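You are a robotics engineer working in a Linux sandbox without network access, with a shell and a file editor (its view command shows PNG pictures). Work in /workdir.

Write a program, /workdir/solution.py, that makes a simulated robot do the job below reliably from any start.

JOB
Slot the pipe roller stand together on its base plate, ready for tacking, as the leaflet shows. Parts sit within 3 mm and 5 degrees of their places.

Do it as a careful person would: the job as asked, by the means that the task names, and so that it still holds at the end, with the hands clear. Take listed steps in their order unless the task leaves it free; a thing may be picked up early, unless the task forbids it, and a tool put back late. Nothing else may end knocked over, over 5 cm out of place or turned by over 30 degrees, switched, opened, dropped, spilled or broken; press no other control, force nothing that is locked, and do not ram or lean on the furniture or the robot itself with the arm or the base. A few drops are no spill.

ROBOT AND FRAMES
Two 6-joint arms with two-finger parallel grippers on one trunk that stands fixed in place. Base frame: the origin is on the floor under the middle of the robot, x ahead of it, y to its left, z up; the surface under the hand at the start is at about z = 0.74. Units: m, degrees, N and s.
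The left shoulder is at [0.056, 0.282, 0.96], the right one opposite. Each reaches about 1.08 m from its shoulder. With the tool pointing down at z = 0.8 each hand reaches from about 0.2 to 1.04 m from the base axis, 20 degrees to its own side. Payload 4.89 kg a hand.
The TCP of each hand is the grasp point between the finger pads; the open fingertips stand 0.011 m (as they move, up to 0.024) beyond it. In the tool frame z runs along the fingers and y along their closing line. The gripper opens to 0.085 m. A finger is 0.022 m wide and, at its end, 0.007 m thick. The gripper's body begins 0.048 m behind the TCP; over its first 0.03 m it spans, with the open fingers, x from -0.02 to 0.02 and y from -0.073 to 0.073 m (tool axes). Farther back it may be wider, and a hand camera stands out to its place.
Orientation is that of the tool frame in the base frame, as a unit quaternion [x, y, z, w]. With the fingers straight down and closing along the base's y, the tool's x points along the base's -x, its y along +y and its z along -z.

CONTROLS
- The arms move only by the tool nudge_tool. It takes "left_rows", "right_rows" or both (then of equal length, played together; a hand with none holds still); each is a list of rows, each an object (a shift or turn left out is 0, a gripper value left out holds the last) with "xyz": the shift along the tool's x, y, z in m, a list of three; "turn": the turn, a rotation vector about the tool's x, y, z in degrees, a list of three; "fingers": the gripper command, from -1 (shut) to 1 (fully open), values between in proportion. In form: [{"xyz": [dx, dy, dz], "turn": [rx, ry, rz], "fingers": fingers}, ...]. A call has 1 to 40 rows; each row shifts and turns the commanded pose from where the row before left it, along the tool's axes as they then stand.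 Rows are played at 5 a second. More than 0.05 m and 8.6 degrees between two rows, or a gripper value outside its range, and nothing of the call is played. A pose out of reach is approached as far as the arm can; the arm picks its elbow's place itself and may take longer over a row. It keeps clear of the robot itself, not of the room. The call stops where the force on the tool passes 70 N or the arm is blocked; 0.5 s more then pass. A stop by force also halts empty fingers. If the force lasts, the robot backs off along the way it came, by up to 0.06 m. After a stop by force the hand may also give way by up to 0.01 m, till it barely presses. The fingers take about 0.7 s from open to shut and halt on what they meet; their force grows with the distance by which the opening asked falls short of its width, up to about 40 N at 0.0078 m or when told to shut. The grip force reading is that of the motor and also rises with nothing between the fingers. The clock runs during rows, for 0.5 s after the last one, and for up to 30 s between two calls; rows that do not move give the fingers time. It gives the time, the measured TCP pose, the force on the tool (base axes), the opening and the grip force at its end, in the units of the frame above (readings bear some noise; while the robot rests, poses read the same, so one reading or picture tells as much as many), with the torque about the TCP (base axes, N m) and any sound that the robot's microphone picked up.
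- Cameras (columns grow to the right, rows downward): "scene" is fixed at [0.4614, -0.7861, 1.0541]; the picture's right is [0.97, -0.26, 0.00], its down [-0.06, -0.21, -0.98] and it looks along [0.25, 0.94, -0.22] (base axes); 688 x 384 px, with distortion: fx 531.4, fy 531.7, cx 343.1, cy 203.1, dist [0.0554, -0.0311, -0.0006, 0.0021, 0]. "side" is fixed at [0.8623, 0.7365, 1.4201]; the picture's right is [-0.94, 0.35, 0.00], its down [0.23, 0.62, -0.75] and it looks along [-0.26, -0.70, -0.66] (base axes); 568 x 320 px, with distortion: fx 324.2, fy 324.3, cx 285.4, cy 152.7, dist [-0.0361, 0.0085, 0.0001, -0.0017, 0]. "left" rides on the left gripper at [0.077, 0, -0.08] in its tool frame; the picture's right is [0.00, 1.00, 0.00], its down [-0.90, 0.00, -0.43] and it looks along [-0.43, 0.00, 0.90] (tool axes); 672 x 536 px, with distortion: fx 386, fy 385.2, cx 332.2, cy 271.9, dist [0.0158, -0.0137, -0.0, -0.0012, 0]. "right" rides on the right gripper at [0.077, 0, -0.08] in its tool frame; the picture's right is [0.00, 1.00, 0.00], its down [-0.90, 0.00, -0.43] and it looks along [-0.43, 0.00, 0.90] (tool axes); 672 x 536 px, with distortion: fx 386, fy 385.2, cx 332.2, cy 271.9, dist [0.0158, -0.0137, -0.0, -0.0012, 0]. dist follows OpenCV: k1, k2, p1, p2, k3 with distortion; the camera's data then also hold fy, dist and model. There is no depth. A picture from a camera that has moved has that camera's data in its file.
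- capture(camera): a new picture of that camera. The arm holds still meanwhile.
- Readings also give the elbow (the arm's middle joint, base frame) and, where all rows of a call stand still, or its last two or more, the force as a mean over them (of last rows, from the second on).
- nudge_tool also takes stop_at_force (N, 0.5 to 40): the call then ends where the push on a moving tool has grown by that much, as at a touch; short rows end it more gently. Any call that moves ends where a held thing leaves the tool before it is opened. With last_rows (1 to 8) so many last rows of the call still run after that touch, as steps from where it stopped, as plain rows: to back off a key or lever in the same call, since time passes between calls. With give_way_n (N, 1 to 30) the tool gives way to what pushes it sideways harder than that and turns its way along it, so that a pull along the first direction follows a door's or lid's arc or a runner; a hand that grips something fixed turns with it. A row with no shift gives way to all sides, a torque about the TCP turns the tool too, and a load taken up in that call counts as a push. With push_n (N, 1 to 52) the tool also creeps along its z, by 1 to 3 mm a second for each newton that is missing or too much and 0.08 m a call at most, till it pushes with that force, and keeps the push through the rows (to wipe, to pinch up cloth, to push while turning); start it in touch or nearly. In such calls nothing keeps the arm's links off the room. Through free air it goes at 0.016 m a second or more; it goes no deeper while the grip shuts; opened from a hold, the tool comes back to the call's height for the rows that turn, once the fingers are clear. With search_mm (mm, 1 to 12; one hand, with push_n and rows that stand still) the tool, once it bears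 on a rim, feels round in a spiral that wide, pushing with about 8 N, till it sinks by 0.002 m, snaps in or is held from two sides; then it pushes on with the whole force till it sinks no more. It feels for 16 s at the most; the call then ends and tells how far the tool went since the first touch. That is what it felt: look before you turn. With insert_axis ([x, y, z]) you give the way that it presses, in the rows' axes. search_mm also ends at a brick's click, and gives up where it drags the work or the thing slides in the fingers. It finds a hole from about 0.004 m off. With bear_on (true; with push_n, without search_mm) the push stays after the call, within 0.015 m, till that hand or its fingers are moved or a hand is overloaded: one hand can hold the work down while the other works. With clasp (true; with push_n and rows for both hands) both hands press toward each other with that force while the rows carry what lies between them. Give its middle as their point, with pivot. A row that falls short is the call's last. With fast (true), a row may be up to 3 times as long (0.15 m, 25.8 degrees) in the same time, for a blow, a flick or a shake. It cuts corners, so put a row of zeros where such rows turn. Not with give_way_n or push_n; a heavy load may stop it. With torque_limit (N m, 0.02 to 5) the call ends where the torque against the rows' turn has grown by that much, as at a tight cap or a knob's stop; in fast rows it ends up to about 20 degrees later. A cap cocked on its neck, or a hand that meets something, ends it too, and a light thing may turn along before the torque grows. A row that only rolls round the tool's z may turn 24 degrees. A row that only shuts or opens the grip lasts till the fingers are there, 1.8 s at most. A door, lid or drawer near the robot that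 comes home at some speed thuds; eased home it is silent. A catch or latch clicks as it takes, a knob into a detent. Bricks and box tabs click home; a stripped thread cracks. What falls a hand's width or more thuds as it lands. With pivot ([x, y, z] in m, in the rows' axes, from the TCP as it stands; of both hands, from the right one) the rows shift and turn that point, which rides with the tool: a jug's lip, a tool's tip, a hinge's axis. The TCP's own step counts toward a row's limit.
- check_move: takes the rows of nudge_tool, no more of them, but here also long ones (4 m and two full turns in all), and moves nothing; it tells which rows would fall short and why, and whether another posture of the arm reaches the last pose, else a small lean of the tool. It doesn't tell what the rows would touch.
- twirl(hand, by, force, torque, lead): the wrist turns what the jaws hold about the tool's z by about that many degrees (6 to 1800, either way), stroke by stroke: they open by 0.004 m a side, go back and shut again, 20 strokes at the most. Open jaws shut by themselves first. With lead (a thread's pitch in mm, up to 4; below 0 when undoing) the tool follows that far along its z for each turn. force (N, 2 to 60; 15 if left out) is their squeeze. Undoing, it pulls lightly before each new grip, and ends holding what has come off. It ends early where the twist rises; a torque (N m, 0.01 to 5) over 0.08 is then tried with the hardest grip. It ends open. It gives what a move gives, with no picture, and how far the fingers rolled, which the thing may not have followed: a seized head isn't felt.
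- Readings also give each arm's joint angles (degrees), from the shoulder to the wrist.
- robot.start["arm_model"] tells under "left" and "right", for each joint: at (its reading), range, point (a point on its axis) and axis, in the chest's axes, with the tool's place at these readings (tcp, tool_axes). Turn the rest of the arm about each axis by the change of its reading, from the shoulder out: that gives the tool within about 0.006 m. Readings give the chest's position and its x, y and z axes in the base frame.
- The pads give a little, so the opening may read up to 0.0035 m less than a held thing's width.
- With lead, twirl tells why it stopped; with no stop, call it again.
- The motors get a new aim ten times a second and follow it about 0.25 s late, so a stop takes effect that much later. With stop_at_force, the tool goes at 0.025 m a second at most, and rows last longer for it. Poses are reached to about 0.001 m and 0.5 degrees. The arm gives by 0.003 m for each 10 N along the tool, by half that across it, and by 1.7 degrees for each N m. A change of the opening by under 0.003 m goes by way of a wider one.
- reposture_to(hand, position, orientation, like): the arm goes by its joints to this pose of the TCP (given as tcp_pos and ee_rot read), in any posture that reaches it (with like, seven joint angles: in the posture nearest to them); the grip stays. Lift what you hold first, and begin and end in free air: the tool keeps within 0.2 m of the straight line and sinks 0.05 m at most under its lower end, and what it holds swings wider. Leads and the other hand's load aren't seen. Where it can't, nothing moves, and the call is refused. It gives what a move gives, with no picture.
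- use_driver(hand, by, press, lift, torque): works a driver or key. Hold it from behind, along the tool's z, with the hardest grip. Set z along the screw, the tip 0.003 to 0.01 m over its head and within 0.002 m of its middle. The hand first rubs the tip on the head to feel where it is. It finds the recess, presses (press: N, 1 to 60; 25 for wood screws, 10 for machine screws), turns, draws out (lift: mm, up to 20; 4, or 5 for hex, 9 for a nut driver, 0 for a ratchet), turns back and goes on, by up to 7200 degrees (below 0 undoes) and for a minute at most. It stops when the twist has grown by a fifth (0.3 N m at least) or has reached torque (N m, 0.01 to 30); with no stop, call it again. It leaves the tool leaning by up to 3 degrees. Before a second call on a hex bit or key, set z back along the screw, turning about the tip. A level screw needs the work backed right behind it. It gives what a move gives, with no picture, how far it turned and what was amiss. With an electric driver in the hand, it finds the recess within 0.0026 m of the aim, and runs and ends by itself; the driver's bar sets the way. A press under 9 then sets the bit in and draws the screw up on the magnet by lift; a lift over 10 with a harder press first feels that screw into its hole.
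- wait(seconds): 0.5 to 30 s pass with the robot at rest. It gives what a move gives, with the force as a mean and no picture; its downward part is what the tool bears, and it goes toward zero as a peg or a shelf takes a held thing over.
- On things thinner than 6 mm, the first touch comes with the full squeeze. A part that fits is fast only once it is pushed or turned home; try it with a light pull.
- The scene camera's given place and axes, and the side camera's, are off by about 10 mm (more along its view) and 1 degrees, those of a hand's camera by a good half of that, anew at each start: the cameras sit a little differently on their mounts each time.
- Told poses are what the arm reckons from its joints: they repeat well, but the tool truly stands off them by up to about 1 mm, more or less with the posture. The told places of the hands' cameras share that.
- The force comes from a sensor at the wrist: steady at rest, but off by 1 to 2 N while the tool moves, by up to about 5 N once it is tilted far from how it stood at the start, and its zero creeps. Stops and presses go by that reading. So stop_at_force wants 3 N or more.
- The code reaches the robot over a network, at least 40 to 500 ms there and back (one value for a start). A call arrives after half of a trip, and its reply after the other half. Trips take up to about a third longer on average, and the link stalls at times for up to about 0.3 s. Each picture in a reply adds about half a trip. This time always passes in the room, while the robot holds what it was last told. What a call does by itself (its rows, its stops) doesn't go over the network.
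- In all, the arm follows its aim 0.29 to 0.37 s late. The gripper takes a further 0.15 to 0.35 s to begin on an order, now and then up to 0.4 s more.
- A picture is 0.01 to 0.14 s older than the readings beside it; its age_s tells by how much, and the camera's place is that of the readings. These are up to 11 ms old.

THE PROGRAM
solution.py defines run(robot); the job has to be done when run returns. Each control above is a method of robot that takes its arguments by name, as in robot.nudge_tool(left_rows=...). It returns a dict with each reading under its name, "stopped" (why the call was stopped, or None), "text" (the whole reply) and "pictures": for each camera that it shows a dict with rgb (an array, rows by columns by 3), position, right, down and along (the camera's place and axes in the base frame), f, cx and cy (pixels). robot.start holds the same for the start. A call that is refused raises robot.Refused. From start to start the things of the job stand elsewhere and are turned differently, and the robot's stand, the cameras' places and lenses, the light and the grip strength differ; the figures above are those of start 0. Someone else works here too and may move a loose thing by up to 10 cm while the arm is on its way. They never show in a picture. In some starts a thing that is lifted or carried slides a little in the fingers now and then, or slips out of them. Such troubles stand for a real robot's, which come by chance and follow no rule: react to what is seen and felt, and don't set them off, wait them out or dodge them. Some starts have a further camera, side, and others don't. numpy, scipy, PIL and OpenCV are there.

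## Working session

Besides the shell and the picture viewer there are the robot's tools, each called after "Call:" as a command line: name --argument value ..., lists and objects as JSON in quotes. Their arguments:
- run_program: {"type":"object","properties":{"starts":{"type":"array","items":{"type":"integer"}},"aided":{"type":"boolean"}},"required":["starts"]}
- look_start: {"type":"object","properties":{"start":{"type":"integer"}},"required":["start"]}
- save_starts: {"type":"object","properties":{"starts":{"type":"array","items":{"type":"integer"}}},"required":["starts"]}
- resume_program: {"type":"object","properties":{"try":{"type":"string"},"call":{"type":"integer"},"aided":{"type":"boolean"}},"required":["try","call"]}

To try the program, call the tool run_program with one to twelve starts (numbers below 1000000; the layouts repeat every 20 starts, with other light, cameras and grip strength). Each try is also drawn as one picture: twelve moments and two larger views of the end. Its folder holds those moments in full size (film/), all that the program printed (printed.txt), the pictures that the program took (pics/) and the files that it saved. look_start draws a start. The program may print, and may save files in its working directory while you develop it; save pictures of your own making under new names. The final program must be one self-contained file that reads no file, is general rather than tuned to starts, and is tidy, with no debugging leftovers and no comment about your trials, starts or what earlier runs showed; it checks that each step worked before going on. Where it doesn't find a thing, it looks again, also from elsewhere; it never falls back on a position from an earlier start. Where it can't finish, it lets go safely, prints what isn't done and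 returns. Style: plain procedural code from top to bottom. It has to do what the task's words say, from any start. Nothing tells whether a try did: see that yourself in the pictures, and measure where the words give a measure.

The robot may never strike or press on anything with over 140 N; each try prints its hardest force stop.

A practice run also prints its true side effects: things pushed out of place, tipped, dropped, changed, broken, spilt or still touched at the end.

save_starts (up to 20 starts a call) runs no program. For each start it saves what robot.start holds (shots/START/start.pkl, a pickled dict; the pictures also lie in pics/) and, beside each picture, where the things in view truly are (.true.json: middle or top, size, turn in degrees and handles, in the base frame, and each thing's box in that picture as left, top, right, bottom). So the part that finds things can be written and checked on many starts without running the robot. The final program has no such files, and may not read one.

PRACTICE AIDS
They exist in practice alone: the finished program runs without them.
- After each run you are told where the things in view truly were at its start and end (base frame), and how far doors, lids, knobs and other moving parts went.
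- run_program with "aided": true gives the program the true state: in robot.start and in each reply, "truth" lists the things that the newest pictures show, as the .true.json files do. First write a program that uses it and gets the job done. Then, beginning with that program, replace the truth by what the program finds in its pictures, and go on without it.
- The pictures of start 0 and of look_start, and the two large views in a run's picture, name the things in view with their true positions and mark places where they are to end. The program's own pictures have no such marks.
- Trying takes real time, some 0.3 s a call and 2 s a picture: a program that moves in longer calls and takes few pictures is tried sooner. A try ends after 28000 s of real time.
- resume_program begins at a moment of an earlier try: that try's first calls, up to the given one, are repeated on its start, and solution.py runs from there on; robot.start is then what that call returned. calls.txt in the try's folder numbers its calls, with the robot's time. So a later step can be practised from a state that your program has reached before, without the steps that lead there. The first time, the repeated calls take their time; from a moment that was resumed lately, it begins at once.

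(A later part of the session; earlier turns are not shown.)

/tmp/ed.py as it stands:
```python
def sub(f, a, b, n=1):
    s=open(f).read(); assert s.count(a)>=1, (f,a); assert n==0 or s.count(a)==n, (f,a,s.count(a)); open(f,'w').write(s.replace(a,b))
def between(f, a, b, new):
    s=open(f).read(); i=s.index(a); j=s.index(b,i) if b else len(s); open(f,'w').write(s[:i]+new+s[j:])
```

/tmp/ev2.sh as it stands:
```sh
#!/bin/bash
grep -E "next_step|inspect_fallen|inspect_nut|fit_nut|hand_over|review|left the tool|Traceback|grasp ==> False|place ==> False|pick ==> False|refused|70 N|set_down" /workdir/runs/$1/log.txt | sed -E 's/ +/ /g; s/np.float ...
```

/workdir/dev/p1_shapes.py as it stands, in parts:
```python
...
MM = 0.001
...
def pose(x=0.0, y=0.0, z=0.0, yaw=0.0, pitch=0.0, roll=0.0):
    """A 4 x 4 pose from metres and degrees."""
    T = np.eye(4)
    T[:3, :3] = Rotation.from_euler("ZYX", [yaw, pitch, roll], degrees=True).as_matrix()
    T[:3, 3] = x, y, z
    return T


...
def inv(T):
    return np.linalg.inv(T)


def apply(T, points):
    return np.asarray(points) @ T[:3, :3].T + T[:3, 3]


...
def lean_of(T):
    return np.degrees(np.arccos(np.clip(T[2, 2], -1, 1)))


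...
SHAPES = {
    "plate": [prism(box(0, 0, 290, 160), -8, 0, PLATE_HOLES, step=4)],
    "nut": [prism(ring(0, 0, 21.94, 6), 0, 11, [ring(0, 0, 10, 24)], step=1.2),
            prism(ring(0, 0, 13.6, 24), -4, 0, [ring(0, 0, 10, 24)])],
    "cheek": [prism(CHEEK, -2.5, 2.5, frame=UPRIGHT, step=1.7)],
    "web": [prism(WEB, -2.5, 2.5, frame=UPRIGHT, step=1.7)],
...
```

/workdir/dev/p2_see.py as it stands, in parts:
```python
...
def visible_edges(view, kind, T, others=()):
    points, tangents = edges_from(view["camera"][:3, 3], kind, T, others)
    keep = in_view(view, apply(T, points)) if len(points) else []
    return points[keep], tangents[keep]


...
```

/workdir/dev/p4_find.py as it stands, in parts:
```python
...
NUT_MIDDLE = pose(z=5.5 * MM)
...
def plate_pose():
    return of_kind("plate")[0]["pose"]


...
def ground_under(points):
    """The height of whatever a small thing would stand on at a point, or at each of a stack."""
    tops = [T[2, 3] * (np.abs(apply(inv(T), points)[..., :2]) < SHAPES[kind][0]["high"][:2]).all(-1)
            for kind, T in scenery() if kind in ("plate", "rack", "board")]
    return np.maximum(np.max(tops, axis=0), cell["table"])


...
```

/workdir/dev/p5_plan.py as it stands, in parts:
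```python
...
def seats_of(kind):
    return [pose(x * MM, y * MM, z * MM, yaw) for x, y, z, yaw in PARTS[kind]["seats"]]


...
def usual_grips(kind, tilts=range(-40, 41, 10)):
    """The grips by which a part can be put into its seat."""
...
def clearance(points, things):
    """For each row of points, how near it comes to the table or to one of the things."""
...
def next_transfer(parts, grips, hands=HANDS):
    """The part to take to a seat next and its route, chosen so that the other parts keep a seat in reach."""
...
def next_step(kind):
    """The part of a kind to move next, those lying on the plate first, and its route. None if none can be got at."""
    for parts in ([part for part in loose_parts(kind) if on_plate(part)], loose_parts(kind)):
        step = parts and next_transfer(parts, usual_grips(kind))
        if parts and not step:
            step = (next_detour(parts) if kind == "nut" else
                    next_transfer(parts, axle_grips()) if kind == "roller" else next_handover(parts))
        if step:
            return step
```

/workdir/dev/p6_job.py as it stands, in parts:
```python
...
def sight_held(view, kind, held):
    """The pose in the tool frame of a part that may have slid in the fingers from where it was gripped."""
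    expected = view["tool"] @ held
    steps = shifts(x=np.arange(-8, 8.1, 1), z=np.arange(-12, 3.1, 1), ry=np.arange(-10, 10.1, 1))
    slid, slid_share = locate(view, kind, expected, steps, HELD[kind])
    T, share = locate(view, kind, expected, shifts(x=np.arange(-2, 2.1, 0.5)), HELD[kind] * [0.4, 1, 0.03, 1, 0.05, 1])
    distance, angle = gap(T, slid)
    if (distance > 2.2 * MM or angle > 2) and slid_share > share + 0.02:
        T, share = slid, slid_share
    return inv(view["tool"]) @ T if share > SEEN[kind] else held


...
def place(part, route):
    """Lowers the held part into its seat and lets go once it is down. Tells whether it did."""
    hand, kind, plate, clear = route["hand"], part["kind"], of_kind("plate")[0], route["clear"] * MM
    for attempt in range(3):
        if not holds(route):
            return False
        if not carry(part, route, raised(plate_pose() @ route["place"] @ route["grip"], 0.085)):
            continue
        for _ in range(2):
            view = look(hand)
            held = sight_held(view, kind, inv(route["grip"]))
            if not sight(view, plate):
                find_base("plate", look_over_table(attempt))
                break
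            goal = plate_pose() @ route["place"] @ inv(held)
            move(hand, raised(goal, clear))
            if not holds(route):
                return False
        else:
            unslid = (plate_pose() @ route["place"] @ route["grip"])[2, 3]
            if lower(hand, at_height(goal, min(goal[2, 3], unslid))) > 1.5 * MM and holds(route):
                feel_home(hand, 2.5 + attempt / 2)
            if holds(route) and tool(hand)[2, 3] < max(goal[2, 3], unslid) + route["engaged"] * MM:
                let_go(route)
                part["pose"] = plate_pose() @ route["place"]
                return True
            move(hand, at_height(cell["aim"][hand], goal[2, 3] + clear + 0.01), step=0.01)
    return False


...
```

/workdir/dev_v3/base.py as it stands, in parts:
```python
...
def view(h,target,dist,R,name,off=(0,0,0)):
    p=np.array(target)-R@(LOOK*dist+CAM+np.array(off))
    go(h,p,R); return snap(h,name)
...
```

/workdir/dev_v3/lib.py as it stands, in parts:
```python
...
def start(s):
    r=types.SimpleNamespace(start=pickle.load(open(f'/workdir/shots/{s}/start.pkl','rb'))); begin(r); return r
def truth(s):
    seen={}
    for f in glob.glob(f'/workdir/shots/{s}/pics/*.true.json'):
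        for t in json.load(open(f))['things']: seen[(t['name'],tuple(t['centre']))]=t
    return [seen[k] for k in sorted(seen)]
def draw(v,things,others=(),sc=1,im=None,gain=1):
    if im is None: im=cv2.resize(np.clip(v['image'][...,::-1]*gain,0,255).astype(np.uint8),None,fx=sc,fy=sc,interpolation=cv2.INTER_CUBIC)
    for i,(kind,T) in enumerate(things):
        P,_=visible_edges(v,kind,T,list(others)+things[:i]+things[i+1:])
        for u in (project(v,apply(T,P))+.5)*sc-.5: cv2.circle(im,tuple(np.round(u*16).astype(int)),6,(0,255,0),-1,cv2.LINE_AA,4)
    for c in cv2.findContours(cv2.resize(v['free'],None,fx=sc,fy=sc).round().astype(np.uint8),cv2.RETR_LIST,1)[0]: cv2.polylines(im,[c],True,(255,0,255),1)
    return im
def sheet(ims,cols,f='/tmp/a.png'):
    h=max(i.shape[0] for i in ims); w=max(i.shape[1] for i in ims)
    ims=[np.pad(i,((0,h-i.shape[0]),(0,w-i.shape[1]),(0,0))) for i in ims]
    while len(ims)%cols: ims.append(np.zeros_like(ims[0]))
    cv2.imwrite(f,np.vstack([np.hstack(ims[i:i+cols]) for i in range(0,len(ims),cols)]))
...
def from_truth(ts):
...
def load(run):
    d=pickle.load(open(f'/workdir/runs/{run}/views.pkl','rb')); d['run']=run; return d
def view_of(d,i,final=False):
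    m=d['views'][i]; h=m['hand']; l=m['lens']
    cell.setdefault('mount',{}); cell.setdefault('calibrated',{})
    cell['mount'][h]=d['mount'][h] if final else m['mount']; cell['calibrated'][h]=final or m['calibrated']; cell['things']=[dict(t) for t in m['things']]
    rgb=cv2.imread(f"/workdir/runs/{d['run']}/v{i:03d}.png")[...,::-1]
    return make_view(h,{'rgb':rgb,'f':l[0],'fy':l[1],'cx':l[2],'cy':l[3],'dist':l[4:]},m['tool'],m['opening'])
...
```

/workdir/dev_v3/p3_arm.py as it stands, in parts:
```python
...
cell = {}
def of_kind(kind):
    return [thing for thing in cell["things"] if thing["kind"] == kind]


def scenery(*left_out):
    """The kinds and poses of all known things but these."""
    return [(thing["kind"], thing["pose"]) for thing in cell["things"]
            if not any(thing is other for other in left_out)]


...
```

```bash
/tmp/ev2.sh 014_start309 200 | grep -v "fit_nut\|inspect_nut" | head -60
```

```text
 240.4 seat nut at [766.29 -91.09 752.51] lean 0 -> [122. -59.] lean 0 right cost 1.7 tool lean 0/0 w19
 299.0 review ==> True seated nut [-0.39 0.08 0.12 -0.46 0.08 -0.62] [0.9, 0.9, 0.42] [([0.803, -0.085, 0.751], 163.0, 0)]
 299.0 seat nut at [786.5 36.24 752.51] lean 0 -> [-122. 59.] lean 0 left cost 1.7 tool lean 0/0 w19
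 361.3 review ==> True seated nut [ 0.48 0.18 -0.03 -0.37 0.32 -0.53] [0.89, 0.89, 0.39] [([0.605, 0.1, 0.751], -16.0, 0)]
 361.3 seat nut at [ 820.21 -475.69 744. ] lean 0 -> [-122. -59.] lean 0 right cost 1.7 tool lean 0/0 w19
 423.7 review ==> True seated nut [-0.64 -0.16 0.3 -0.25 -0.19 -0.71] [0.89, 0.9, 0.42] [([0.569, -0.014, 0.751], -17.0, 0)]
 423.7 seat nut at [ 952.53 -293.89 744. ] lean 0 -> [122. 59.] lean 0 right cost 2.1 tool lean 10/10 w19
 479.6 review ==> True seated nut [-0.51 -0.16 0.25 -0.33 -0.07 -1.18] [0.9, 0.9, 0.33] [([0.837, 0.028, 0.751], 163.0, 0)]
 479.6 seat cheek at [751.77 300.69 756.48] lean 0 -> [ 0. 28.] lean 0 left cost 0.4 tool lean 0/0 w5
 661.5 #257 left {} p [ 779.5 99.7 1069.9] F [1.1, -1.4, -0.5] w 0.0 stopped in row 9 (left hand): the held thing left the tool
 682.1 place ==> False
 763.6 insp cheek v90 spot [799.41 129.45] ==> True (([786.2 , 114.3 , 742.87, 38.83, 104.79, 103.06]), (91.01042406984004)) best 0.72 truth [([0.807, 0.137, 0.742], -41.0, 90), ([0.794, 0.3, 0.787], 
 763.6 seat cheek at [793.43 300.82 756.55] lean 0 -> [ 0. -28.] lean 0 left cost -0.2 tool lean 0/0 w5
 965.3 place ==> False
1007.7 set_down done
1113.6 insp cheek v137 spot [798.82 130.23] ==> True (([786.44, 114.21, 742.34, 38.69, 104.28, 103.59]), (90.47575865545416)) best 0.73 truth [([0.807, 0.137, 0.742], -41.0, 90), ([0.792, 0.302, 0.788
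1113.6 seat cheek at [791.36 302.2 756.54] lean 2 -> [ 0. -28.] lean 0 left cost -0.2 tool lean 2/0 w5
1309.3 place ==> False
1352.7 set_down done
1424.3 insp cheek v178 spot [799.9 129.07] ==> True (([786.29, 114.39, 742.3 , 38.55, 104.11, 103.68]), (90.30794115175401)) best 0.72 truth [([0.807, 0.137, 0.742], -41.0, 90), ([0.794, 0.305, 0.787]
1424.3 seat cheek at [793.82 305.46 756.5 ] lean 0 -> [ 0. -28.] lean 0 left cost -0.2 tool lean 0/0 w5
1623.3 place ==> False
1667.9 set_down done
1742.4 insp cheek v219 spot [799.05 129.47] ==> True (([786.3 , 114.21, 742.6 , 38.83, 104.45, 103.36]), (90.6946199362391)) best 0.72 truth [([0.807, 0.137, 0.742], -41.0, 90), ([0.792, 0.31, 0.788],
1742.4 seat cheek at [791.62 310.73 756.53] lean 1 -> [ 0. -28.] lean 0 left cost -0.2 tool lean 1/0 w5
1827.2 place ==> False
1827.2 #675 left {} p [696.1 -18.3 830.1] F [1.4, -0.8, -0.6] w 0.0 stopped in row 4 (left hand): the held thing left the tool
1925.6 insp cheek v245 spot [799.36 129.45] ==> True (([786.25, 114.3 , 742.04, 38.55, 104.01, 103.66]), (90.25249339162274)) best 0.73 truth [([0.807, 0.137, 0.742], -41.0, 90), ([0.695, -0.019, 0.77
1925.6 none
1994.7 insp cheek v255 spot [800.86 128.1 ] ==> True (([786.32, 114.18, 742.91, 38.88, 104.79, 103.04]), (91.02789512786552)) best 0.70 truth [([0.807, 0.137, 0.742], -41.0, 90), ([0.695, -0.019, 0.77
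1994.7 none
2069.2 insp cheek v265 spot [799.76 129.2 ] ==> True (([786.23, 114.51, 742.78, 38.91, 104.57, 103.29]), (90.80866963071152)) best 0.72 truth [([0.807, 0.137, 0.742], -41.0, 90), ([0.695, -0.019, 0.77
2069.2 handover cheek at [786.23 114.51 742.78] lean 91 -> [-144.23 -51.28] lean 45 left cost 14.0 tool lean 1/45 w75
2092.0 #764 left {} p [842.6 106.4 897. ] F [1.7, -0.4, -0.2] w 0.0273 stopped in row 7 (left hand): the held thing left the tool
2094.1 hand_over ==> handover
2196.2 insp cheek v282 spot [799.13 129.45] ==> True (([812.98, 83.04, 749. , 41.71, 105.6 , 96.58]), (94.4667572293514)) best 0.71 truth [([0.835, 0.104, 0.747], -45.0, 94), ([0.695, -0.019, 0.778], 
2196.2 none
2267.3 insp cheek v292 spot [827.92 95.81] ==> True (([812.88, 83.34, 749.92, 42.39, 103.78, 98.58]), (92.79326091643327)) best 0.67 truth [([0.835, 0.104, 0.747], -45.0, 94), ([0.695, -0.019, 0.778],
2267.3 handover cheek at [812.88 83.34 749.92] lean 93 -> [-144.47 -51.29] lean 45 left cost 8.4 tool lean 3/45 w75
2290.2 #832 left {} p [800.7 139.4 903.1] F [1.5, 0.5, 1.0] w 0.0264 stopped in row 7 (left hand): the held thing left the tool
2292.4 hand_over ==> handover
2367.2 insp cheek v303 spot [459.98 127.87] ==> False best 0.39 truth [([0.78, 0.144, 0.748], -45.0, 87), ([0.695, -0.019, 0.778], -17.0, 0)]
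2415.5 insp cheek v306 spot [772.1 136.97] ==> True (([758.35, 123.31, 746.7 , 43.61, 97.9 , 104.63]), (87.38346649173576)) best 0.71 truth [([0.78, 0.144, 0.748], -45.0, 87), ([0.695, -0.019, 0.778],
2415.5 none
2518.2 insp cheek v322 spot [770.43 138.8 ] ==> True (([758.36, 123.16, 746.7 , 43.74, 98.64, 104.03]), (88.08382438095737)) best 0.72 truth [([0.78, 0.144, 0.748], -45.0, 87), ([0.695, -0.019, 0.778]
2518.2 none
2588.2 insp cheek v332 spot [772.65 136.68] ==> True (([758.23, 123.25, 746.2 , 43.58, 98.36, 104.15]), (87.82610727180777)) best 0.72 truth [([0.78, 0.144, 0.748], -45.0, 87), ([0.695, -0.019, 0.778]
```

```bash
cd /workdir/runs; awk '$1>479 && $1<690' 014_start309/log.txt | sed -E 's/ +/ /g' | cut -c1-190
```

```text
 479.6 locate v51 plate d=[-0.02 -0.27 -0.19 -0.08 0.05 0.05] share 0.84 [0.1s]
 479.6 review ==> True seated nut [-0.51 -0.16 0.25 -0.33 -0.07 -1.18] [0.9, 0.9, 0.33] [([0.837, 0.028, 0.751], 163.0, 0)]
 479.6 advance ==> True [1.7s]
 479.6 next_step seat cheek at [751.77 300.69 756.48] lean 0 -> [ 0. 28.] lean 0 left cost 0.4 tool lean 0/0 grip [ 0. 0. 42. 0. 180. 0.] w5 [0.4s]
 479.6 #183 left {} p [ 451.1 500.1 1019.2] F [0.5, -0.1, 0.3] w 0.0223 
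 495.8 locate v52 cheek d=[ 0.16 0.06 0.06 -0.52 0.03 -0.07] share 0.88 [0.1s]
 498.7 #189 left {'stop_at_force': 7} p [752.1 299.9 798.4] F [0.3, -0.2, 0.5] w 0.0223 
 501.7 #190 left {} p [751.9 299.9 798.5] F [-0.3, -0.1, 0.6] w 0.0047 
 503.4 grasp ==> True [0.2s]
 506.6 pick ==> True [0.2s]
 515.4 locate v53 cheek d=[-0.88 0.15 -0.66 -0.27 0.19 0.05] share 0.71 [0.1s]
 515.4 locate v53 cheek d=[-0.69 0.17 -0.01 -0.25 -0.01 0.03] share 0.75 [0.0s]
 515.4 locate v53 plate d=[-0.24 -0.36 -0.68 -0.02 0.02 0.22] share 0.86 [0.1s]
 518.9 locate v54 cheek d=[-1.04 0.04 -7.19 -0.07 -8.35 -0.01] share 0.43 [0.1s]
 518.9 locate v54 cheek d=[-0.68 0.14 0.01 -0.27 -0.01 0.04] share 0.76 [0.0s]
 518.9 locate v54 plate d=[ 0. 0. 0. 0. 0. -0.] share 0.00 [0.0s]
 549.9 locate v56 plate d=[ 0.7 0.25 -0.69 -0.08 0.16 -0.89] share 0.83 [0.1s]
 549.9 locate v55 plate d=[ 2.6 1.32 -0.72 0.35 0.06 0.21] share 0.30 [0.1s]
 549.9 locate v56 plate d=[-5.74 4.49 0.2 -0.03 -0.08 -0.07] share 0.30 [0.1s]
 549.9 locate v59 plate d=[ 8.25 -9.01 1.48 0.01 0.09 -0.2 ] share 0.33 [0.1s]
 549.9 locate v56 plate d=[-8.67 11.7 0.76 -0.06 -0.06 -0.05] share 0.30 [0.1s]
 549.9 locate v60 plate d=[-9.65 -2.59 0.59 0.03 -0.25 0.05] share 0.31 [0.1s]
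 549.9 find_flat plate [703.24 7.55 747.31 -0.05 0.17 -16.89] 0.83 [1.5s]
 564.0 locate v61 cheek d=[-1.23 0.15 -0.54 -0.24 0.43 0.05] share 0.75 [0.1s]
 564.0 locate v61 cheek d=[-0.75 0.15 -0.01 -0.24 -0.03 0.05] share 0.74 [0.0s]
 564.0 locate v61 plate d=[ 0.2 0.47 -0.41 -0. 0.02 0.05] share 0.87 [0.1s]
 567.6 locate v62 cheek d=[-1.87 0.13 -0.01 -0.16 0.78 -0.05] share 0.80 [0.1s]
 567.6 locate v62 cheek d=[-0.8 0.13 0. -0.25 0. 0.04] share 0.76 [0.0s]
 567.6 locate v62 plate d=[ 0. 0. 0. -0. 0. 0.] share 0.00 [0.0s]
 599.0 locate v64 plate d=[-0.96 -0.16 -1. -0.17 -0.11 -0.73] share 0.77 [0.2s]
 599.0 locate v64 plate d=[-1.43 0.12 -0.66 -0.07 -0.1 -0.68] share 0.32 [0.2s]
 599.0 locate v67 plate d=[ 4.39 -0.52 -0.6 0.01 0.03 -1.03] share 0.36 [0.1s]
 599.0 locate v64 plate d=[17.24 -0.13 -0.94 -0.15 -0.1 -0.73] share 0.76 [0.1s]
 599.0 locate v64 plate d=[16.38 0.2 -0.52 -0.02 -0.1 -0.69] share 0.30 [0.1s]
 599.0 find_flat plate [704.03 7.61 747. -0.19 -0.09 -16.73] 0.77 [1.6s]
 613.4 locate v69 cheek d=[-1.1 0.17 -0.31 -0.19 0.27 0.03] share 0.73 [0.1s]
 613.4 locate v69 cheek d=[-0.78 0.17 -0.01 -0.19 -0.01 0.03] share 0.74 [0.0s]
 613.4 locate v69 plate d=[-0.66 -0.04 -0.34 -0.02 0.03 -0.08] share 0.89 [0.1s]
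 617.0 locate v70 cheek d=[-1.86 0.13 0.16 -0.14 0.75 -0.05] share 0.80 [0.1s]
 617.0 locate v70 cheek d=[-0.79 0.12 0. -0.27 -0. 0.07] share 0.77 [0.0s]
 617.0 locate v70 plate d=[ 0. 0. 0. -0. -0. -0.] share 0.00 [0.0s]
 647.6 locate v75 plate d=[ 2.49 0.52 0.37 0.01 -0.02 -0.22] share 0.18 [0.2s]
 647.6 locate v76 plate d=[-0.51 1.74 -1.06 -0.49 -0.1 -0.34] share 0.26 [0.1s]
 647.6 locate v74 plate d=[-0.27 -0.63 0.41 0.28 -0.06 -0.2 ] share 0.31 [0.1s]
 647.6 find_flat plate [ 539.37 -499.73 748.41 0.18 -0.27 -90.2 ] 0.31 [1.2s]
 661.5 #257 left {} p [ 779.5 99.7 1069.9] F [1.1, -1.4, -0.5] w 0.0 stopped in row 9 (left hand): the held thing left the tool
 682.1 locate v78 plate d=[-1.33 -0.22 -1.18 -0.14 -0.06 -0.78] share 0.76 [0.1s]
 682.1 locate v78 plate d=[-16.31 0.18 -1.01 -0.06 -0.02 -0.76] share 0.36 [0.1s]
 682.1 locate v81 plate d=[ 1.3 -0.85 0.02 -0.11 -0.03 -1.05] share 0.36 [0.1s]
 682.1 locate v78 plate d=[16.87 -0.21 -1.18 -0.14 -0.06 -0.78] share 0.76 [0.1s]
 682.1 locate v78 plate d=[ 8.05 0.27 -0.89 -0.11 -0.07 -0.74] share 0.29 [0.1s]
 682.1 find_flat plate [703.66 7.65 746.82 -0.15 -0.04 -16.78] 0.76 [1.3s]
 682.1 place ==> False [10.2s]
 682.1 advance ==> False [10.8s]
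```

```bash
cd /workdir/runs; for s in 114 139 300 302 303 304 313 316 318 319; do echo "== $s"; /tmp/ev2.sh 014_start$s 150 | grep -E "left the tool|==> False|none|detour|handover|NOT SEATED|insp |70 N|refused|set_down"; done
```

```text
== 114
 211.6 inspect_nut ==> False
 263.8 #105 right {} p [ 811.4 -135.8 910. ] F [1.0, -0.4, -0.1] w 0.0 stopped in row 7 (right hand): the held thing left the tool
 266.2 place ==> False
 451.9 grasp ==> False
 451.9 pick ==> False
 494.9 inspect_nut ==> False
 518.1 inspect_nut ==> False
 536.2 inspect_nut ==> False
 560.3 inspect_nut ==> False
 560.3 detour nut at [ 815.53 -172.39 750.8 ] lean 179 -> [-5.17 0. ] lean 110 right cost 24.7 tool lean 17/52 w19
 607.4 set_down done
 629.5 detour nut at [750.4 -1.54 756.78] lean 91 -> [0. 0.] lean 0 left cost 6.7 tool lean 55/36 w19
 669.7 #270 left {'stop_at_force': 8} p [734.1 5.8 788.3] F [2.6, -2.1, 2.3] w 0.0 stopped in row 13 (left hand): the held thing left the tool
 677.0 set_down done
 741.9 none
 786.6 detour nut at [602.38 -53. 750.29] lean 90 -> [0. 0.] lean 0 left cost 5.2 tool lean 45/45 w19
 848.2 set_down done
== 139
 267.5 #96 right {} p [645.5 -55.2 909.7] F [0.0, 0.0, -0.9] w 0.0 stopped in row 11 (right hand): the held thing left the tool
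 270.6 place ==> False
 423.8 #152 left {} p [887.4 215.6 911.2] F [-0.9, 0.6, 0.7] w 0.0 stopped in row 19 (left hand): the held thing left the tool
 428.4 place ==> False
 480.6 inspect_nut ==> False
 502.1 inspect_nut ==> False
 523.7 inspect_nut ==> False
 545.0 inspect_nut ==> False
 684.8 none
== 300
== 302
 348.7 #145 left {} p [ 608.1 -282. 839.8] F [0.5, -0.3, -0.1] w 0.0 stopped in row 11 (left hand): the held thing left the tool
 351.5 pick ==> False
 398.8 inspect_nut ==> False
 496.6 #211 right {} p [792.5 227.1 787.1] F [-0.8, 0.3, -0.2] w 0.0 stopped in row 8 (right hand): the held thing left the tool
 499.6 place ==> False
 547.3 inspect_nut ==> False
 571.9 detour nut at [775.19 182.41 757.47] lean 90 -> [0. 0.] lean 0 left cost 5.7 tool lean 36/54 w19
 624.0 set_down done
 790.3 place ==> False
 828.4 set_down done
1363.6 review ==> True NOT SEATED handle [-2.42 1.39 7.12 0.12 -0.06 -1.05] [0.48, 0.82, 0.81] [([0.742, 0.218, 0.782], -74.0, 0)]
== 303
== 304
 524.6 place ==> False
 545.2 set_down done
== 313
 929.7 place ==> False
 948.1 set_down done
1144.2 place ==> False
1162.5 set_down done
1248.3 insp handle v169 spot [ 704.28 -230.21] ==> True (([ 705.2 , -174.93, 757.2 , -0.11, -0.46, 0.37]), (0.47506427967002895)) best 0.49 truth [([0
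1338.2 none
== 316
 536.1 #227 left {} p [743.5 300.6 866.2] F [-0.2, -1.1, 0.0] w 0.0 stopped in row 11 (left hand): the held thing left the tool
 538.7 pick ==> False
== 318
 397.0 grasp ==> False
 397.0 pick ==> False
== 319
 762.3 review ==> True NOT SEATED roller [-1.67 1.04 1.59 -0. 2.26 -2.3 ] [0.57, 0.62, 0.38] [([0.823, 0.176, 0.803], -3.0, 90)]
```

```bash
cd /workdir/dev; cat > /tmp/t.py <<'EOF'
import sys; sys.path.insert(0,'/workdir/dev')
from lib import *
start(0); d=load('014_start309'); v=view_of(d,54); p=of_kind('plate')[0]
held=[t for t in of_kind('cheek') if t['pose'][2,3]>.79]; print([t['pose'][:3,3]*1000 for t in held], v['tool'][:3,3]*1000, v['camera'][:3,3]*1000)
print(len(visible_edges(v,'plate',p['pose'],scenery(p))[0]),len(visible_edges(v,'plate',p['pose'],scenery(p,*held))[0]))
ims=[draw(v,[('plate',p['pose'])],scenery(p,*held),sc=.8)]
d=load('014_start108')
for i in (80,81):
    v=view_of(d,i); ims.append(draw(v,[(t['kind'],t['pose']) for t in d['views'][82]['things'] if t['kind'] in ('board','handle')],sc=.8))
sheet(ims,3)
EOF
python /tmp/t.py
```

```text
[array([711.79,  34.22, 833.61])] [712.3  34.2 804.6] [648.72  51.75 877.24]
0 202
```

View /tmp/a.png

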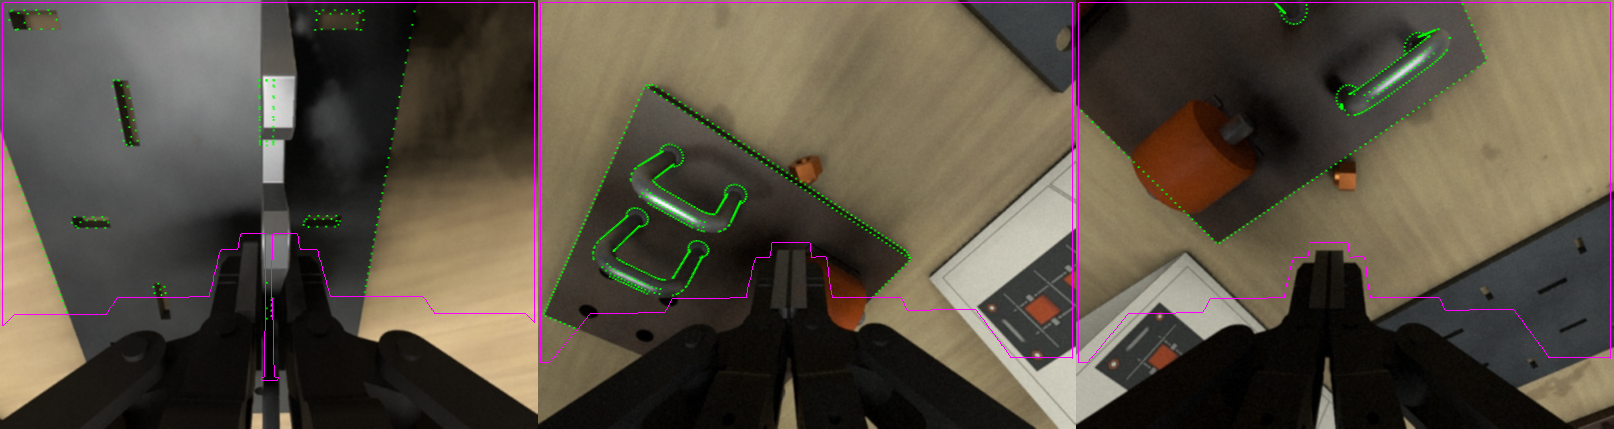

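```bash
cd /workdir/dev; cat > /tmp/e1.py <<'EOF'
import sys; sys.path.insert(0,'/tmp')
from ed import *
sub('p6_job.py','''            held = sight_held(view, kind, inv(route["grip"]))
''','''            held = sight_held(view, kind, inv(route["grip"]))
            part["pose"] = view["tool"] @ held
''')
EOF
python /tmp/e1.py; cd ../runs; /tmp/ev2.sh 014_start114 | awk '$1>200 && $1<900'; echo; /tmp/ev2.sh 014_start139 | awk '$1>400 && $1<800'; echo;  /tmp/ev2.sh 014_start313 | awk '$1>850'; echo; awk '$1>370 && $1<398' 014_start318/log.txt | sed -E 's/ +/ /g' | cut -c1-170;
```

```text
 211.6 fit_nut v30 [1096.65 -361. 750.32] yaw 63 lean 45 share 0.65 truth []
 211.6 inspect_nut ==> False
 235.7 fit_nut v32 [655.45 12.57 750.4 ] yaw -96 lean 47 share 0.89 truth [([0.657, 0.012, 0.749], 174.0, 46)]
 235.7 inspect_nut ==> True
 235.7 seat nut at [ 811.53 -135.95 752.11] lean 0 -> [-122. -59.] lean 0 right cost 1.7 tool lean 0/0 w19
 263.8 #105 right {} p [ 811.4 -135.8 910. ] F [1.0, -0.4, -0.1] w 0.0 stopped in row 7 (right hand): the held thing left the tool
 266.2 place ==> False
 315.8 fit_nut v41 [ 815.48 -172.34 745.3 ] yaw 25 lean 179 share 0.78 truth [([0.815, -0.171, 0.747], 174.0, 180)]
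 315.8 inspect_nut ==> True
 315.8 seat nut at [ 851.78 -193.91 744. ] lean 0 -> [-122. -59.] lean 0 right cost 1.7 tool lean 0/0 w19
 374.7 review ==> True seated nut [-0.49 -0.44 0.08 0.06 0.41 1.44] [0.9, 0.91, 0.5] [([0.804, -0.119, 0.751], 29.0, 0)]
 374.7 seat nut at [ 548.54 -359.64 744. ] lean 0 -> [122. 59.] lean 0 right cost 1.8 tool lean 0/0 w19
 425.7 review ==> True seated nut [ 0.26 -0.1 0.09 0.19 0.24 -0.58] [0.93, 0.93, 0.45] [([0.698, 0.13, 0.751], 27.0, 0)]
 425.7 seat nut at [659.43 12.13 746.64] lean 47 -> [-122. 59.] lean 0 left cost 8.9 tool lean 21/40 w19
 451.9 grasp ==> False
 451.9 pick ==> False
 494.9 fit_nut v60 [1096.89 -361.68 750.45] yaw 120 lean 46 share 0.64 truth []
 494.9 inspect_nut ==> False
 518.1 fit_nut v62 [1104.77 563.46 745.5 ] yaw -7 lean 0 share 0.00 truth []
 518.1 inspect_nut ==> False
 536.2 fit_nut v64 [834.89 305.46 748.74] yaw -92 lean 97 share 0.10 truth []
 536.2 inspect_nut ==> False
 560.3 fit_nut v66 [1126.29 -581.09 749.51] yaw -171 lean 91 share 0.44 truth []
 560.3 inspect_nut ==> False
 560.3 detour nut at [ 815.53 -172.39 750.8 ] lean 179 -> [-5.17 0. ] lean 110 right cost 24.7 tool lean 17/52 w19
 607.4 set_down done
 629.5 fit_nut v69 [750.71 3.95 756.71] yaw 177 lean 91 share 0.78 truth [([0.75, 0.002, 0.757], 177.0, 90)]
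 629.5 inspect_nut ==> True
 629.5 detour nut at [750.4 -1.54 756.78] lean 91 -> [0. 0.] lean 0 left cost 6.7 tool lean 55/36 w19
 669.7 #270 left {'stop_at_force': 8} p [734.1 5.8 788.3] F [2.6, -2.1, 2.3] w 0.0 stopped in row 13 (left hand): the held thing left the tool
 677.0 set_down done
 691.9 fit_nut v72 [750.65 4.47 757.5 ] yaw 10 lean 0 share 0.84 truth [([0.751, 0.005, 0.755], 101.0, 0)]
 691.9 inspect_nut ==> True
 691.9 seat nut at [750.65 4.47 752. ] lean 0 -> [-122. 59.] lean 0 left cost 1.7 tool lean 0/0 w19
 741.9 review ==> True seated nut [ 0.06 0.2 0. -0.3 0.26 -0.08] [0.9, 0.9, 0.45] [([0.687, -0.113, 0.751], 88.0, 0)]
 741.9 none
 786.6 fit_nut v85 [606.14 -48.98 750.3 ] yaw 137 lean 90 share 0.88 truth [([0.604, -0.049, 0.749], 137.0, 90)]
 786.6 inspect_nut ==> True
 786.6 detour nut at [602.38 -53. 750.29] lean 90 -> [0. 0.] lean 0 left cost 5.2 tool lean 45/45 w19
 848.2 set_down done
 863.2 fit_nut v88 [751.6 5.12 757.5 ] yaw 25 lean 0 share 0.88 truth [([0.752, 0.005, 0.755], 117.0, 0)]
 863.2 inspect_nut ==> True
 863.2 seat nut at [751.6 5.12 752. ] lean 0 -> [122. -59.] lean 0 left cost 1.7 tool lean 0/0 w19

 423.8 #152 left {} p [887.4 215.6 911.2] F [-0.9, 0.6, 0.7] w 0.0 stopped in row 19 (left hand): the held thing left the tool
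 428.4 place ==> False
 480.6 fit_nut v53 [839.86 272.33 761.46] yaw 108 lean 48 share 0.39 truth []
 480.6 inspect_nut ==> False
 502.1 fit_nut v55 [953.07 294.29 750.7 ] yaw -160 lean 45 share 0.03 truth []
 502.1 inspect_nut ==> False
 523.7 fit_nut v57 [950.51 267.43 750.46] yaw -81 lean 46 share 0.03 truth []
 523.7 inspect_nut ==> False
 545.0 fit_nut v59 [933.82 359.73 749.43] yaw -90 lean 93 share 0.09 truth []
 545.0 inspect_nut ==> False
 545.0 seat nut at [ 932.09 -108.94 744. ] lean 0 -> [-122. 59.] lean 0 right cost 2.5 tool lean 10/10 w19
 626.0 review ==> True seated nut [-0.41 0.03 0.09 -0.35 -0.28 0.48] [0.91, 0.91, 0.45] [([0.654, 0.241, 0.751], 179.0, 0)]
 626.0 seat nut at [1034.01 -192.99 744. ] lean 0 -> [122. -59.] lean 0 right cost 5.0 tool lean 30/30 w19
 684.8 review ==> True seated nut [ 0.1 0.03 0.04 -0.96 0.34 1.02] [0.92, 0.92, 0.48] [([0.895, 0.117, 0.751], 59.0, 0)]
 684.8 none
 746.1 fit_nut v77 [748.13 8.84 749.5 ] yaw 24 lean 0 share 0.78 truth [([0.749, 0.009, 0.747], -126.0, 0)]
 746.1 inspect_nut ==> True
 746.1 seat nut at [748.13 8.84 744. ] lean 0 -> [122. 59.] lean 0 left cost 2.1 tool lean 0/0 w19

 929.7 place ==> False
 948.1 set_down done
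 982.9 seat handle at [ 704.84 -231.21 752.03] lean 1 -> [-122. 0.] lean 0 right cost -0.4 tool lean 1/0 w10
1144.2 place ==> False
1162.5 set_down done
1248.3 insp handle v169 spot [ 704.28 -230.21] ==> True (([ 705.2 , -174.93, 757.2 , -0.11, -0.46, 0.37]), (0.47506427967002895)) best 0.49 truth [([0.705, -0.175, 0.779]
1248.3 seat handle at [ 705.2 -174.93 757.2 ] lean 0 -> [-122. 0.] lean 0 right cost -0.4 tool lean 0/0 w10
1338.2 review ==> True seated handle [ 0.89 -0.59 0.42 -0.31 -0.49 -0.13] [0.65, 0.55, 0.42] [([0.722, -0.084, 0.775], -102.0, 0)]
1338.2 none
1369.6 seat handle at [ 706.62 -229.96 751.98] lean 1 -> [122. 0.] lean 0 right cost 1.0 tool lean 10/10 w10
1471.0 review ==> True seated handle [ 0.33 0.28 0.38 0.26 -1.04 0.55] [0.7, 0.59, 0.42] [([0.771, 0.156, 0.775], -101.0, 0)]

 386.2 locate v47 nut d=[ 0.56 0.37 -0.04 -0.18 0.05 0.18] share 0.76 [0.1s]
 388.5 #164 left {'stop_at_force': 7} p [ 531.8 -187.4 770.1] F [-0.4, 0.5, 1.0] w 0.0287 
 391.3 #165 left {} p [ 531.8 -187.3 770.1] F [-0.6, 0.2, 1.1] w 0.0 
 392.8 #166 left {} p [ 531.8 -187.3 770.1] F [0.0, 0.3, 1.0] w 0.0287 
 397.0 grasp ==> False [0.3s]
 397.0 pick ==> False [0.3s]
 397.0 advance ==> False [0.7s]
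```

```bash
cd /workdir/runs; awk '$1>425 && $1<452' 014_start114/log.txt | sed -E 's/ +/ /g' | cut -c1-190; echo; awk '$1>629 && $1<678' 014_start114/log.txt | sed -E 's/ +/ /g' | cut -c1-190; echo; awk '$1>1290 && $1<1420' 014_start302/log.txt | sed -E 's/ +/ /g' | cut -c1-220; echo; awk '$1>715 && $1<765' 014_start319/log.txt | sed -E 's/ +/ /g' | cut -c1-190
```

```text
 425.7 locate v52 plate d=[-0.33 0.08 -0.13 -0.01 -0.01 -0.12] share 0.93 [0.2s]
 425.7 review ==> True seated nut [ 0.26 -0.1 0.09 0.19 0.24 -0.58] [0.93, 0.93, 0.45] [([0.698, 0.13, 0.751], 27.0, 0)]
 425.7 advance ==> True [2.9s]
 425.7 next_step seat nut at [659.43 12.13 746.64] lean 47 -> [-122. 59.] lean 0 left cost 8.9 tool lean 21/40 grip [ 10. 0. 27. -0. -140. -0.] w19 [0.3s]
 425.7 #175 left {} p [ 449.7 499.9 1020.5] F [0.0, -1.1, 0.2] w 0.0292 
 441.2 locate v53 nut d=[-0.14 0.19 0. -0.1 0.55 -0.39] share 0.71 [0.1s]
 443.6 #181 left {'stop_at_force': 7} p [645.2 8.7 772.4] F [1.4, -2.0, 2.1] w 0.0292 
 446.5 #182 left {} p [646.1 8.5 772.3] F [0.6, -1.5, 1.5] w 0.0 
 447.9 #183 left {} p [646.1 8.5 772.3] F [0.6, -1.4, 1.7] w 0.0288 
 451.9 grasp ==> False [0.3s]
 451.9 pick ==> False [0.3s]
 451.9 advance ==> False [0.6s]

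 629.5 fit_nut v69 [750.71 3.95 756.71] yaw 177 lean 91 share 0.78 truth [([0.75, 0.002, 0.757], 177.0, 90)] [1.3s]
 629.5 inspect_nut ==> True [1.7s]
 629.5 advance ==> True [6.7s]
 629.5 next_step detour nut at [750.4 -1.54 756.78] lean 91 -> [0. 0.] lean 0 left cost 6.7 tool lean 55/36 grip [-16. 0. 21. 0. 144. 0.] w19 [8.2s]
 629.5 #257 left {} p [763. 18.5 897.3] F [0.8, -0.9, 0.7] w 0.0288 
 647.7 locate v71 nut d=[ 0.15 0.06 -0.01 -0.46 -0.12 0.74] share 0.77 [0.1s]
 650.0 #263 left {'stop_at_force': 7} p [751.8 19.4 773.1] F [0.1, -0.7, -0.9] w 0.0288 
 652.8 #264 left {} p [751.7 19.4 773.1] F [0.6, -0.7, -1.0] w 0.022 
 654.4 grasp ==> True [0.2s]
 657.4 pick ==> True [0.3s]
 669.7 #270 left {'stop_at_force': 8} p [734.1 5.8 788.3] F [2.6, -2.1, 2.3] w 0.0 stopped in row 13 (left hand): the held thing left the tool
 672.9 #271 left {} p [734.2 5.8 788.4] F [2.5, -2.1, 2.4] w 0.028 
 677.0 set_down done [0.1s]

1292.5 locate v128 handle d=[-0.99 -0.46 0.41 -0.43 -3.86 0.06] share 0.49 [0.1s]
1292.5 locate v128 handle d=[-1.37 -0.17 -0. -0.15 -0.01 0.04] share 0.42 [0.0s]
1292.5 locate v128 plate d=[-0.01 -0.43 0.5 0.03 -0.02 -0.24] share 0.87 [0.1s]
1295.4 locate v129 handle d=[-0.88 -0.23 -1.72 -0.56 0.31 0.05] share 0.50 [0.1s]
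1295.4 locate v129 handle d=[-0.42 -0.09 -0. -0.41 0. 0.08] share 0.52 [0.0s]
1295.4 locate v129 plate d=[ 0.1 0.08 0.36 0.02 -0.01 -0.09] share 0.65 [0.1s]
1298.0 #529 left {'stop_at_force': 8} p [746.3 216.7 816.5] F [1.1, 0.4, 1.4] w 0.0097 stopped in row 10 (left hand): TOUCH
1300.7 #530 left {'push_n': 15, 'search_mm': 2.5} p [747. 215.3 813.8] F [3.8, 0.7, 8.2] w 0.0097 
1300.7 ['the left tool went since the first touch: [0.0007, -0.0013, -0.0027]']
1322.7 locate v130 handle d=[ 1.4 0.14 -0.63 0.17 0.43 0.05] share 0.46 [0.1s]
1322.7 locate v130 handle d=[ 0.21 -0.15 -0. -0.4 0. 0.11] share 0.45 [0.0s]
1322.7 locate v130 plate d=[-0.04 0.04 0.05 0.02 -0.03 0.1 ] share 0.87 [0.1s]
1325.7 locate v131 handle d=[-0.15 0.66 1.51 0.22 -2.71 -0.09] share 0.43 [0.1s]
1325.7 locate v131 handle d=[-0.29 0.45 -0. 0.1 -0. -0.05] share 0.43 [0.0s]
1325.7 locate v131 plate d=[ 0. -0.15 0.05 0.01 0. -0.07] share 0.72 [0.1s]
1327.4 #537 left {'stop_at_force': 8} p [745.5 216.8 813.9] F [0.5, 1.0, 0.8] w 0.0097 stopped in row 11 (left hand): TOUCH
1330.3 #538 left {'push_n': 15, 'search_mm': 3.0} p [747.1 219.4 811.1] F [-1.7, 1.1, 6.0] w 0.0097 
1330.3 ['the left tool went since the first touch: [0.0014, 0.0023, -0.0027]']
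1347.8 #539 left {} p [747.2 219.4 811.1] F [1.1, 0.7, -0.6] w 0.0221 
1352.2 place ==> True [1.6s]
1358.2 locate v132 plate d=[ 0.09 -0.22 -0.09 0.03 0.05 0.02] share 0.98 [0.1s]
1363.6 locate v133 plate d=[ 0.08 -0.14 -0.32 -0.05 -0.02 0.1 ] share 0.95 [0.1s]
1363.6 review ==> True NOT SEATED handle [-2.42 1.39 7.12 0.12 -0.06 -1.05] [0.48, 0.82, 0.81] [([0.742, 0.218, 0.782], -74.0, 0)]
1363.6 advance ==> True [4.9s]
1363.6 next_step seat handle at [742.2 217.65 755.4 ] lean 0 -> [-122. 0.] lean 0 left cost -0.4 tool lean 0/0 grip [ 0. 0. 61. 0. 180. 0.] w10 [1.3s]
1363.6 #546 left {} p [704.9 177.1 909. ] F [1.5, 0.5, 0.4] w 0.0279 
1371.9 locate v134 handle d=[-0.62 -0.21 0. -0.12 -0.06 0.05] share 0.68 [0.1s]
1374.2 #551 left {'stop_at_force': 7} p [741.6 217.5 817.6] F [1.2, 0.7, 0.1] w 0.0275 
1377.2 #552 left {} p [741.6 217.6 817.5] F [0.6, 0.7, -0.1] w 0.0097 
1378.6 grasp ==> True [0.2s]
1381.6 pick ==> True [0.2s]
1382.8 locate v135 handle d=[ 0.31 0.03 0.64 -0.16 -0.15 0.04] share 0.63 [0.1s]
1382.8 locate v135 handle d=[ 0.42 0.04 0. -0.11 -0. 0.02] share 0.64 [0.0s]
1382.8 locate v135 plate d=[-0.21 0.25 -0.11 -0. -0.01 0.08] share 0.88 [0.1s]
1385.7 locate v136 handle d=[ 0.27 -0.08 0.12 -0.47 -0.32 0.17] share 0.71 [0.1s]
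1385.7 locate v136 handle d=[ 0.2 -0.07 0. -0.47 -0. 0.17] share 0.69 [0.0s]
1385.7 locate v136 plate d=[ 0.26 -0.11 -0.01 0.01 -0.02 -0.08] share 0.74 [0.1s]
1387.5 #559 left {'stop_at_force': 8} p [744.6 216.9 810.6] F [0.5, 1.3, 0.3] w 0.0097 stopped in row 13 (left hand): TOUCH
1391.0 #560 left {} p [744.6 216.8 810.6] F [0.5, 1.0, -0.1] w 0.0216 
1395.0 place ==> True [0.7s]
1401.0 locate v137 plate d=[-0.2 0.14 -0.17 0.08 0.11 0.06] share 0.98 [0.1s]
1406.4 locate v138 plate d=[-0.13 0.04 -0.03 -0.01 0.03 0.1 ] share 0.96 [0.1s]
1406.4 review ==> True seated handle [ 0.51 -0.02 0.19 -0.04 -0.25 -0.2 ] [0.8, 0.71, 0.48] [([0.745, 0.217, 0.775], -73.0, 0)]
1406.4 advance ==> True [2.7s]
1406.4 next_step seat handle at [ 703.82 -179.89 751.89] lean 0 -> [122. 0.] lean 0 right cost -0.3 tool lean 0/0 grip [ 0. 0. 61. 0. 180. 0.] w10 [0.7s]
1406.4 #567 right {} p [ 448.7 -500.6 1018. ] F [-1.5, -0.9, 0.4] w 0.0283 
1419.8 locate v139 handle d=[ 0.31 -0.04 0. 0.14 0.01 -0.07] share 0.69 [0.1s]

 715.9 locate v77 roller d=[ 0.55 0.27 -0.34 0. -0.28 0.33] share 0.75 [0.1s]
 718.1 #303 right {'stop_at_force': 7} p [ 866.1 -196. 786.4] F [0.3, 0.4, 0.3] w 0.0659 
 720.8 #304 right {} p [ 866. -196.3 786.5] F [0.1, 0.4, 0.0] w 0.0513 
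 722.9 grasp ==> True [0.2s]
 725.8 pick ==> True [0.2s]
 733.8 locate v78 roller d=[ 0.03 0.31 1.27 0. 0.62 -0.49] share 0.86 [0.2s]
 733.8 locate v78 roller d=[ 1.19 0.08 0.05 -0. 0.13 -0.07] share 0.70 [0.1s]
 733.8 locate v78 plate d=[-0.6 -0.23 -0.01 -0.01 0.01 0.1 ] share 0.89 [0.2s]
 736.4 locate v79 roller d=[ 0.07 0.33 1.21 0. 0.67 -0.47] share 0.83 [0.1s]
 736.4 locate v79 roller d=[ 1.18 0.19 0.05 -0. 0.14 0.04] share 0.73 [0.0s]
 736.4 locate v79 plate d=[-0.08 0.09 -0.03 -0.02 0.01 0.01] share 0.82 [0.1s]
 738.0 #313 right {'stop_at_force': 8} p [820.4 172.6 812.5] F [0.3, 1.2, 0.3] w 0.0508 
 745.4 #314 right {} p [820.3 172.4 811.8] F [-1.0, 0.5, 0.1] w 0.0581 
 749.1 place ==> True [0.9s]
 757.0 locate v80 plate d=[-0.2 0.47 0.24 0. 0.08 0.01] share 0.89 [0.1s]
 762.3 locate v81 plate d=[-0.03 0.05 -0.04 -0.09 0.01 0.01] share 0.88 [0.2s]
 762.3 review ==> True NOT SEATED roller [-1.67 1.04 1.59 -0. 2.26 -2.3 ] [0.57, 0.62, 0.38] [([0.823, 0.176, 0.803], -3.0, 90)]
 762.3 advance ==> True [2.7s]
 762.3 next_step seat roller at [822. 176.43 804.28] lean 2 -> [48. 0.] lean 0 left cost 2.7 tool lean 2/0 grip [ 0. 0. 12. 0. 180. 0.] w50 [0.7s]
 762.3 #321 left {} p [ 449.2 498.6 1020.8] F [0.2, 0.4, 0.1] w 0.0667 
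```

```bash
cd /workdir/dev; cat > /tmp/e1.py <<'EOF'
import sys; sys.path.insert(0,'/tmp')
from ed import *
sub('p6_job.py','z=np.arange(-12, 3.1, 1), ry','z=np.arange(-12, 7.1, 1), ry')
sub('p6_job.py','''    if (distance > 2.2 * MM or angle > 2) and slid_share > share + 0.02:''','''    if slid_share > share + (0.02 if distance > 2.2 * MM or angle > 2 else 0.09):''')
sub('p5_plan.py','''        step = parts and next_transfer(parts, usual_grips(kind))
''','''        handy = [part for part in parts if kind != "nut" or lean_of(part["pose"]) < 8]
        step = handy and next_transfer(handy, usual_grips(kind))
''')
EOF
python /tmp/e1.py
cat > t_nut.py <<'EOF'
from lib import *
import sys
rng=np.random.default_rng(int(sys.argv[1])); res={}
def sample(s):
    base=from_truth(truth(s)); cell['things']=[dict(t) for t in base]
    nuts=of_kind('nut'); k=rng.integers(4)
    for p,seat in zip(nuts[1:],[q for j,q in enumerate(seats_of('nut')) if j!=k]): p['seat']=seat; p['pose']=plate_pose()@seat
    part=nuts[0]; lean,h=[(0,9.5),(46,10.6),(90,9.5),(90,9.5),(180,5.5)][rng.integers(5)]
    what=['plate','board','rack','leaflet','nut','roller','handle'][rng.choice(7,p=[.3,.25,.15,.1,.1,.05,.05])]
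    other=[t for t in of_kind(what) if t is not part][-1]
    a=rng.uniform(0,2*np.pi); ground={'nut':.748,'roller':.752,'handle':.752}.get(what,.74); c=other['pose'][:2,3]
    if what=='leaflet': c=apply(other['pose'],[rng.uniform(-.2,.2),0,0])[:2]; a=np.pi
    R=pose(z=ground+h*MM,yaw=rng.uniform(0,360),roll=lean)@inv(NUT_MIDDLE); P=apply(R,np.vstack([x['points'] for x in SHAPES['nut']])); P=P[P[:,2]>ground+.001]
    rs=np.arange(.25,0,-.001); d=np.c_[c[0]+rs*np.cos(a),c[1]+rs*np.sin(a),0*rs]
    cl=clearance(P[None]+d[:,None],[(other['kind'],other['pose'])]); i=np.argmax(cl<.0003)-1
    part['pose']=pose(*d[i])@R
    if clearance(apply(pose(*d[i]),P)[None],scenery(part))[0]<.0001 or ground_under(part['pose'][:3,3])<ground-.001 or i<0: return None
    return part,what,lean
if __name__=='__main__':
  t0=time.time()
  while time.time()-t0<float(sys.argv[2]):
    s=int(rng.integers(20)); start(s); q=sample(s)
    if not q: continue
    part,what,lean=q; step=next_step('nut')
    print(what,lean,'NONE' if not step else '%s %.0f'%(step[1]['way'],step[1]['cost']),flush=True)
EOF
export OMP_NUM_THREADS=1; (python t_nut.py 0 420 > /tmp/a0 2>&1 & python t_nut.py 1 420 > /tmp/a1 2>&1; wait); cat /tmp/a0 /tmp/a1 | sort | awk '{k=$1" "$2; a[k]=a[k]" "substr($3,1,1)$4} END {for (k in a) print k":"a[k]}' | sort
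```

```text
File "/workdir/dev/t_nut.py",: l10, l10, l22, l22,
IndexError: list: iout iout
Traceback (most: rcall rcall
board 180: N
board 46: d3
nut 90: d6
other=[t for: tin tin
plate 46: d7
plate 90: N N N d18
rack 180: N
rack 46: d6
rack 90: d19
s=int(rng.integers(20)); start(s);: q q
~~~~~~^^^ :  
~~~~~~~~~~~~~~~~~~~~~~~~~~~~~~~~~~~~~~~~~~~^^^^ :  
```

```bash
cd /workdir/runs; for r in 00[5-9]_* 010_* 011_* 014_*; do [ -f $r/log.txt ] && awk -v r=$r '/next_step|next_transfer|next_detour/ {k=$0; sub(/ at .*/,"",k); sub(/.*next_[a-z]* /,"",k); cur=k} /grasp ==> True|pick ==> True/ {if ($1-t0>8) n++; t0=$1} /left the tool/ {match($0,/p \[[^]]*\]/); s=s" | #"n" "cur" +"int($1-t0)"s "substr($0,RSTART+2,RLENGTH-2)} END {if (s) print r s}' $r/log.txt; done | sed -E 's/ +/ /g' | cut -c1-260
```

```text
008_start0 | #2 nut +2s [585. -56.7 909.8] | #4 nut +34s [675. -23.2 838.6]
010_start106 | #3 nut +2s [487.2 -67.6 910.5]
010_start111 | #2 nut +2s [ 707.3 -112.4 912.3]
010_start114 | #2 nut +6s [ 688.8 -113.1 811.7]
010_start117 | #3 nut +2s [ 771. -108.1 909.3]
011_start108 | #4 nut +2s [542.7 233.9 909.5] | #14 handle +2s [601.1 28.4 909. ]
011_start114 | #9 web +53s [667. 299.9 855.5] | #9 web +109s [668.4 300.4 867.8]
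011_start123 | #2 nut +8s [741.7 -62.8 785.8]
011_start134 | #3 nut +2s [693.3 12.7 910.7] | #4 nut +2s [752.3 -16. 910.5] | #5 nut +6s [732.5 7.9 845.1]
011_start139 | # nut +256s [ 637.9 -312.6 835.8] | #1 nut +2s [651.9 126.3 910.2] | #3 nut +2s [838.2 7.8 909. ]
014_start108 | #1 seat nut +7s [789.3 239. 786.8] | #5 seat nut +2s [787. 116.3 911.4]
014_start114 | #1 seat nut +0s [ 811.4 -135.8 910. ] | #5 detour nut +12s [734.1 5.8 788.3]
014_start139 | #1 seat nut +2s [645.5 -55.2 909.7] | #3 seat nut +2s [887.4 215.6 911.2]
014_start302 | #3 seat nut +0s [ 608.1 -282. 839.8] | #5 seat nut +9s [792.5 227.1 787.1]
014_start309 | #5 seat cheek +154s [ 779.5 99.7 1069.9] | #9 seat cheek +60s [696.1 -18.3 830.1] | #10 handover cheek +0s [842.6 106.4 897. ] | #11 handover cheek +0s [800.7 139.4 903.1]
014_start316 | #6 seat cheek +0s [743.5 300.6 866.2]
```

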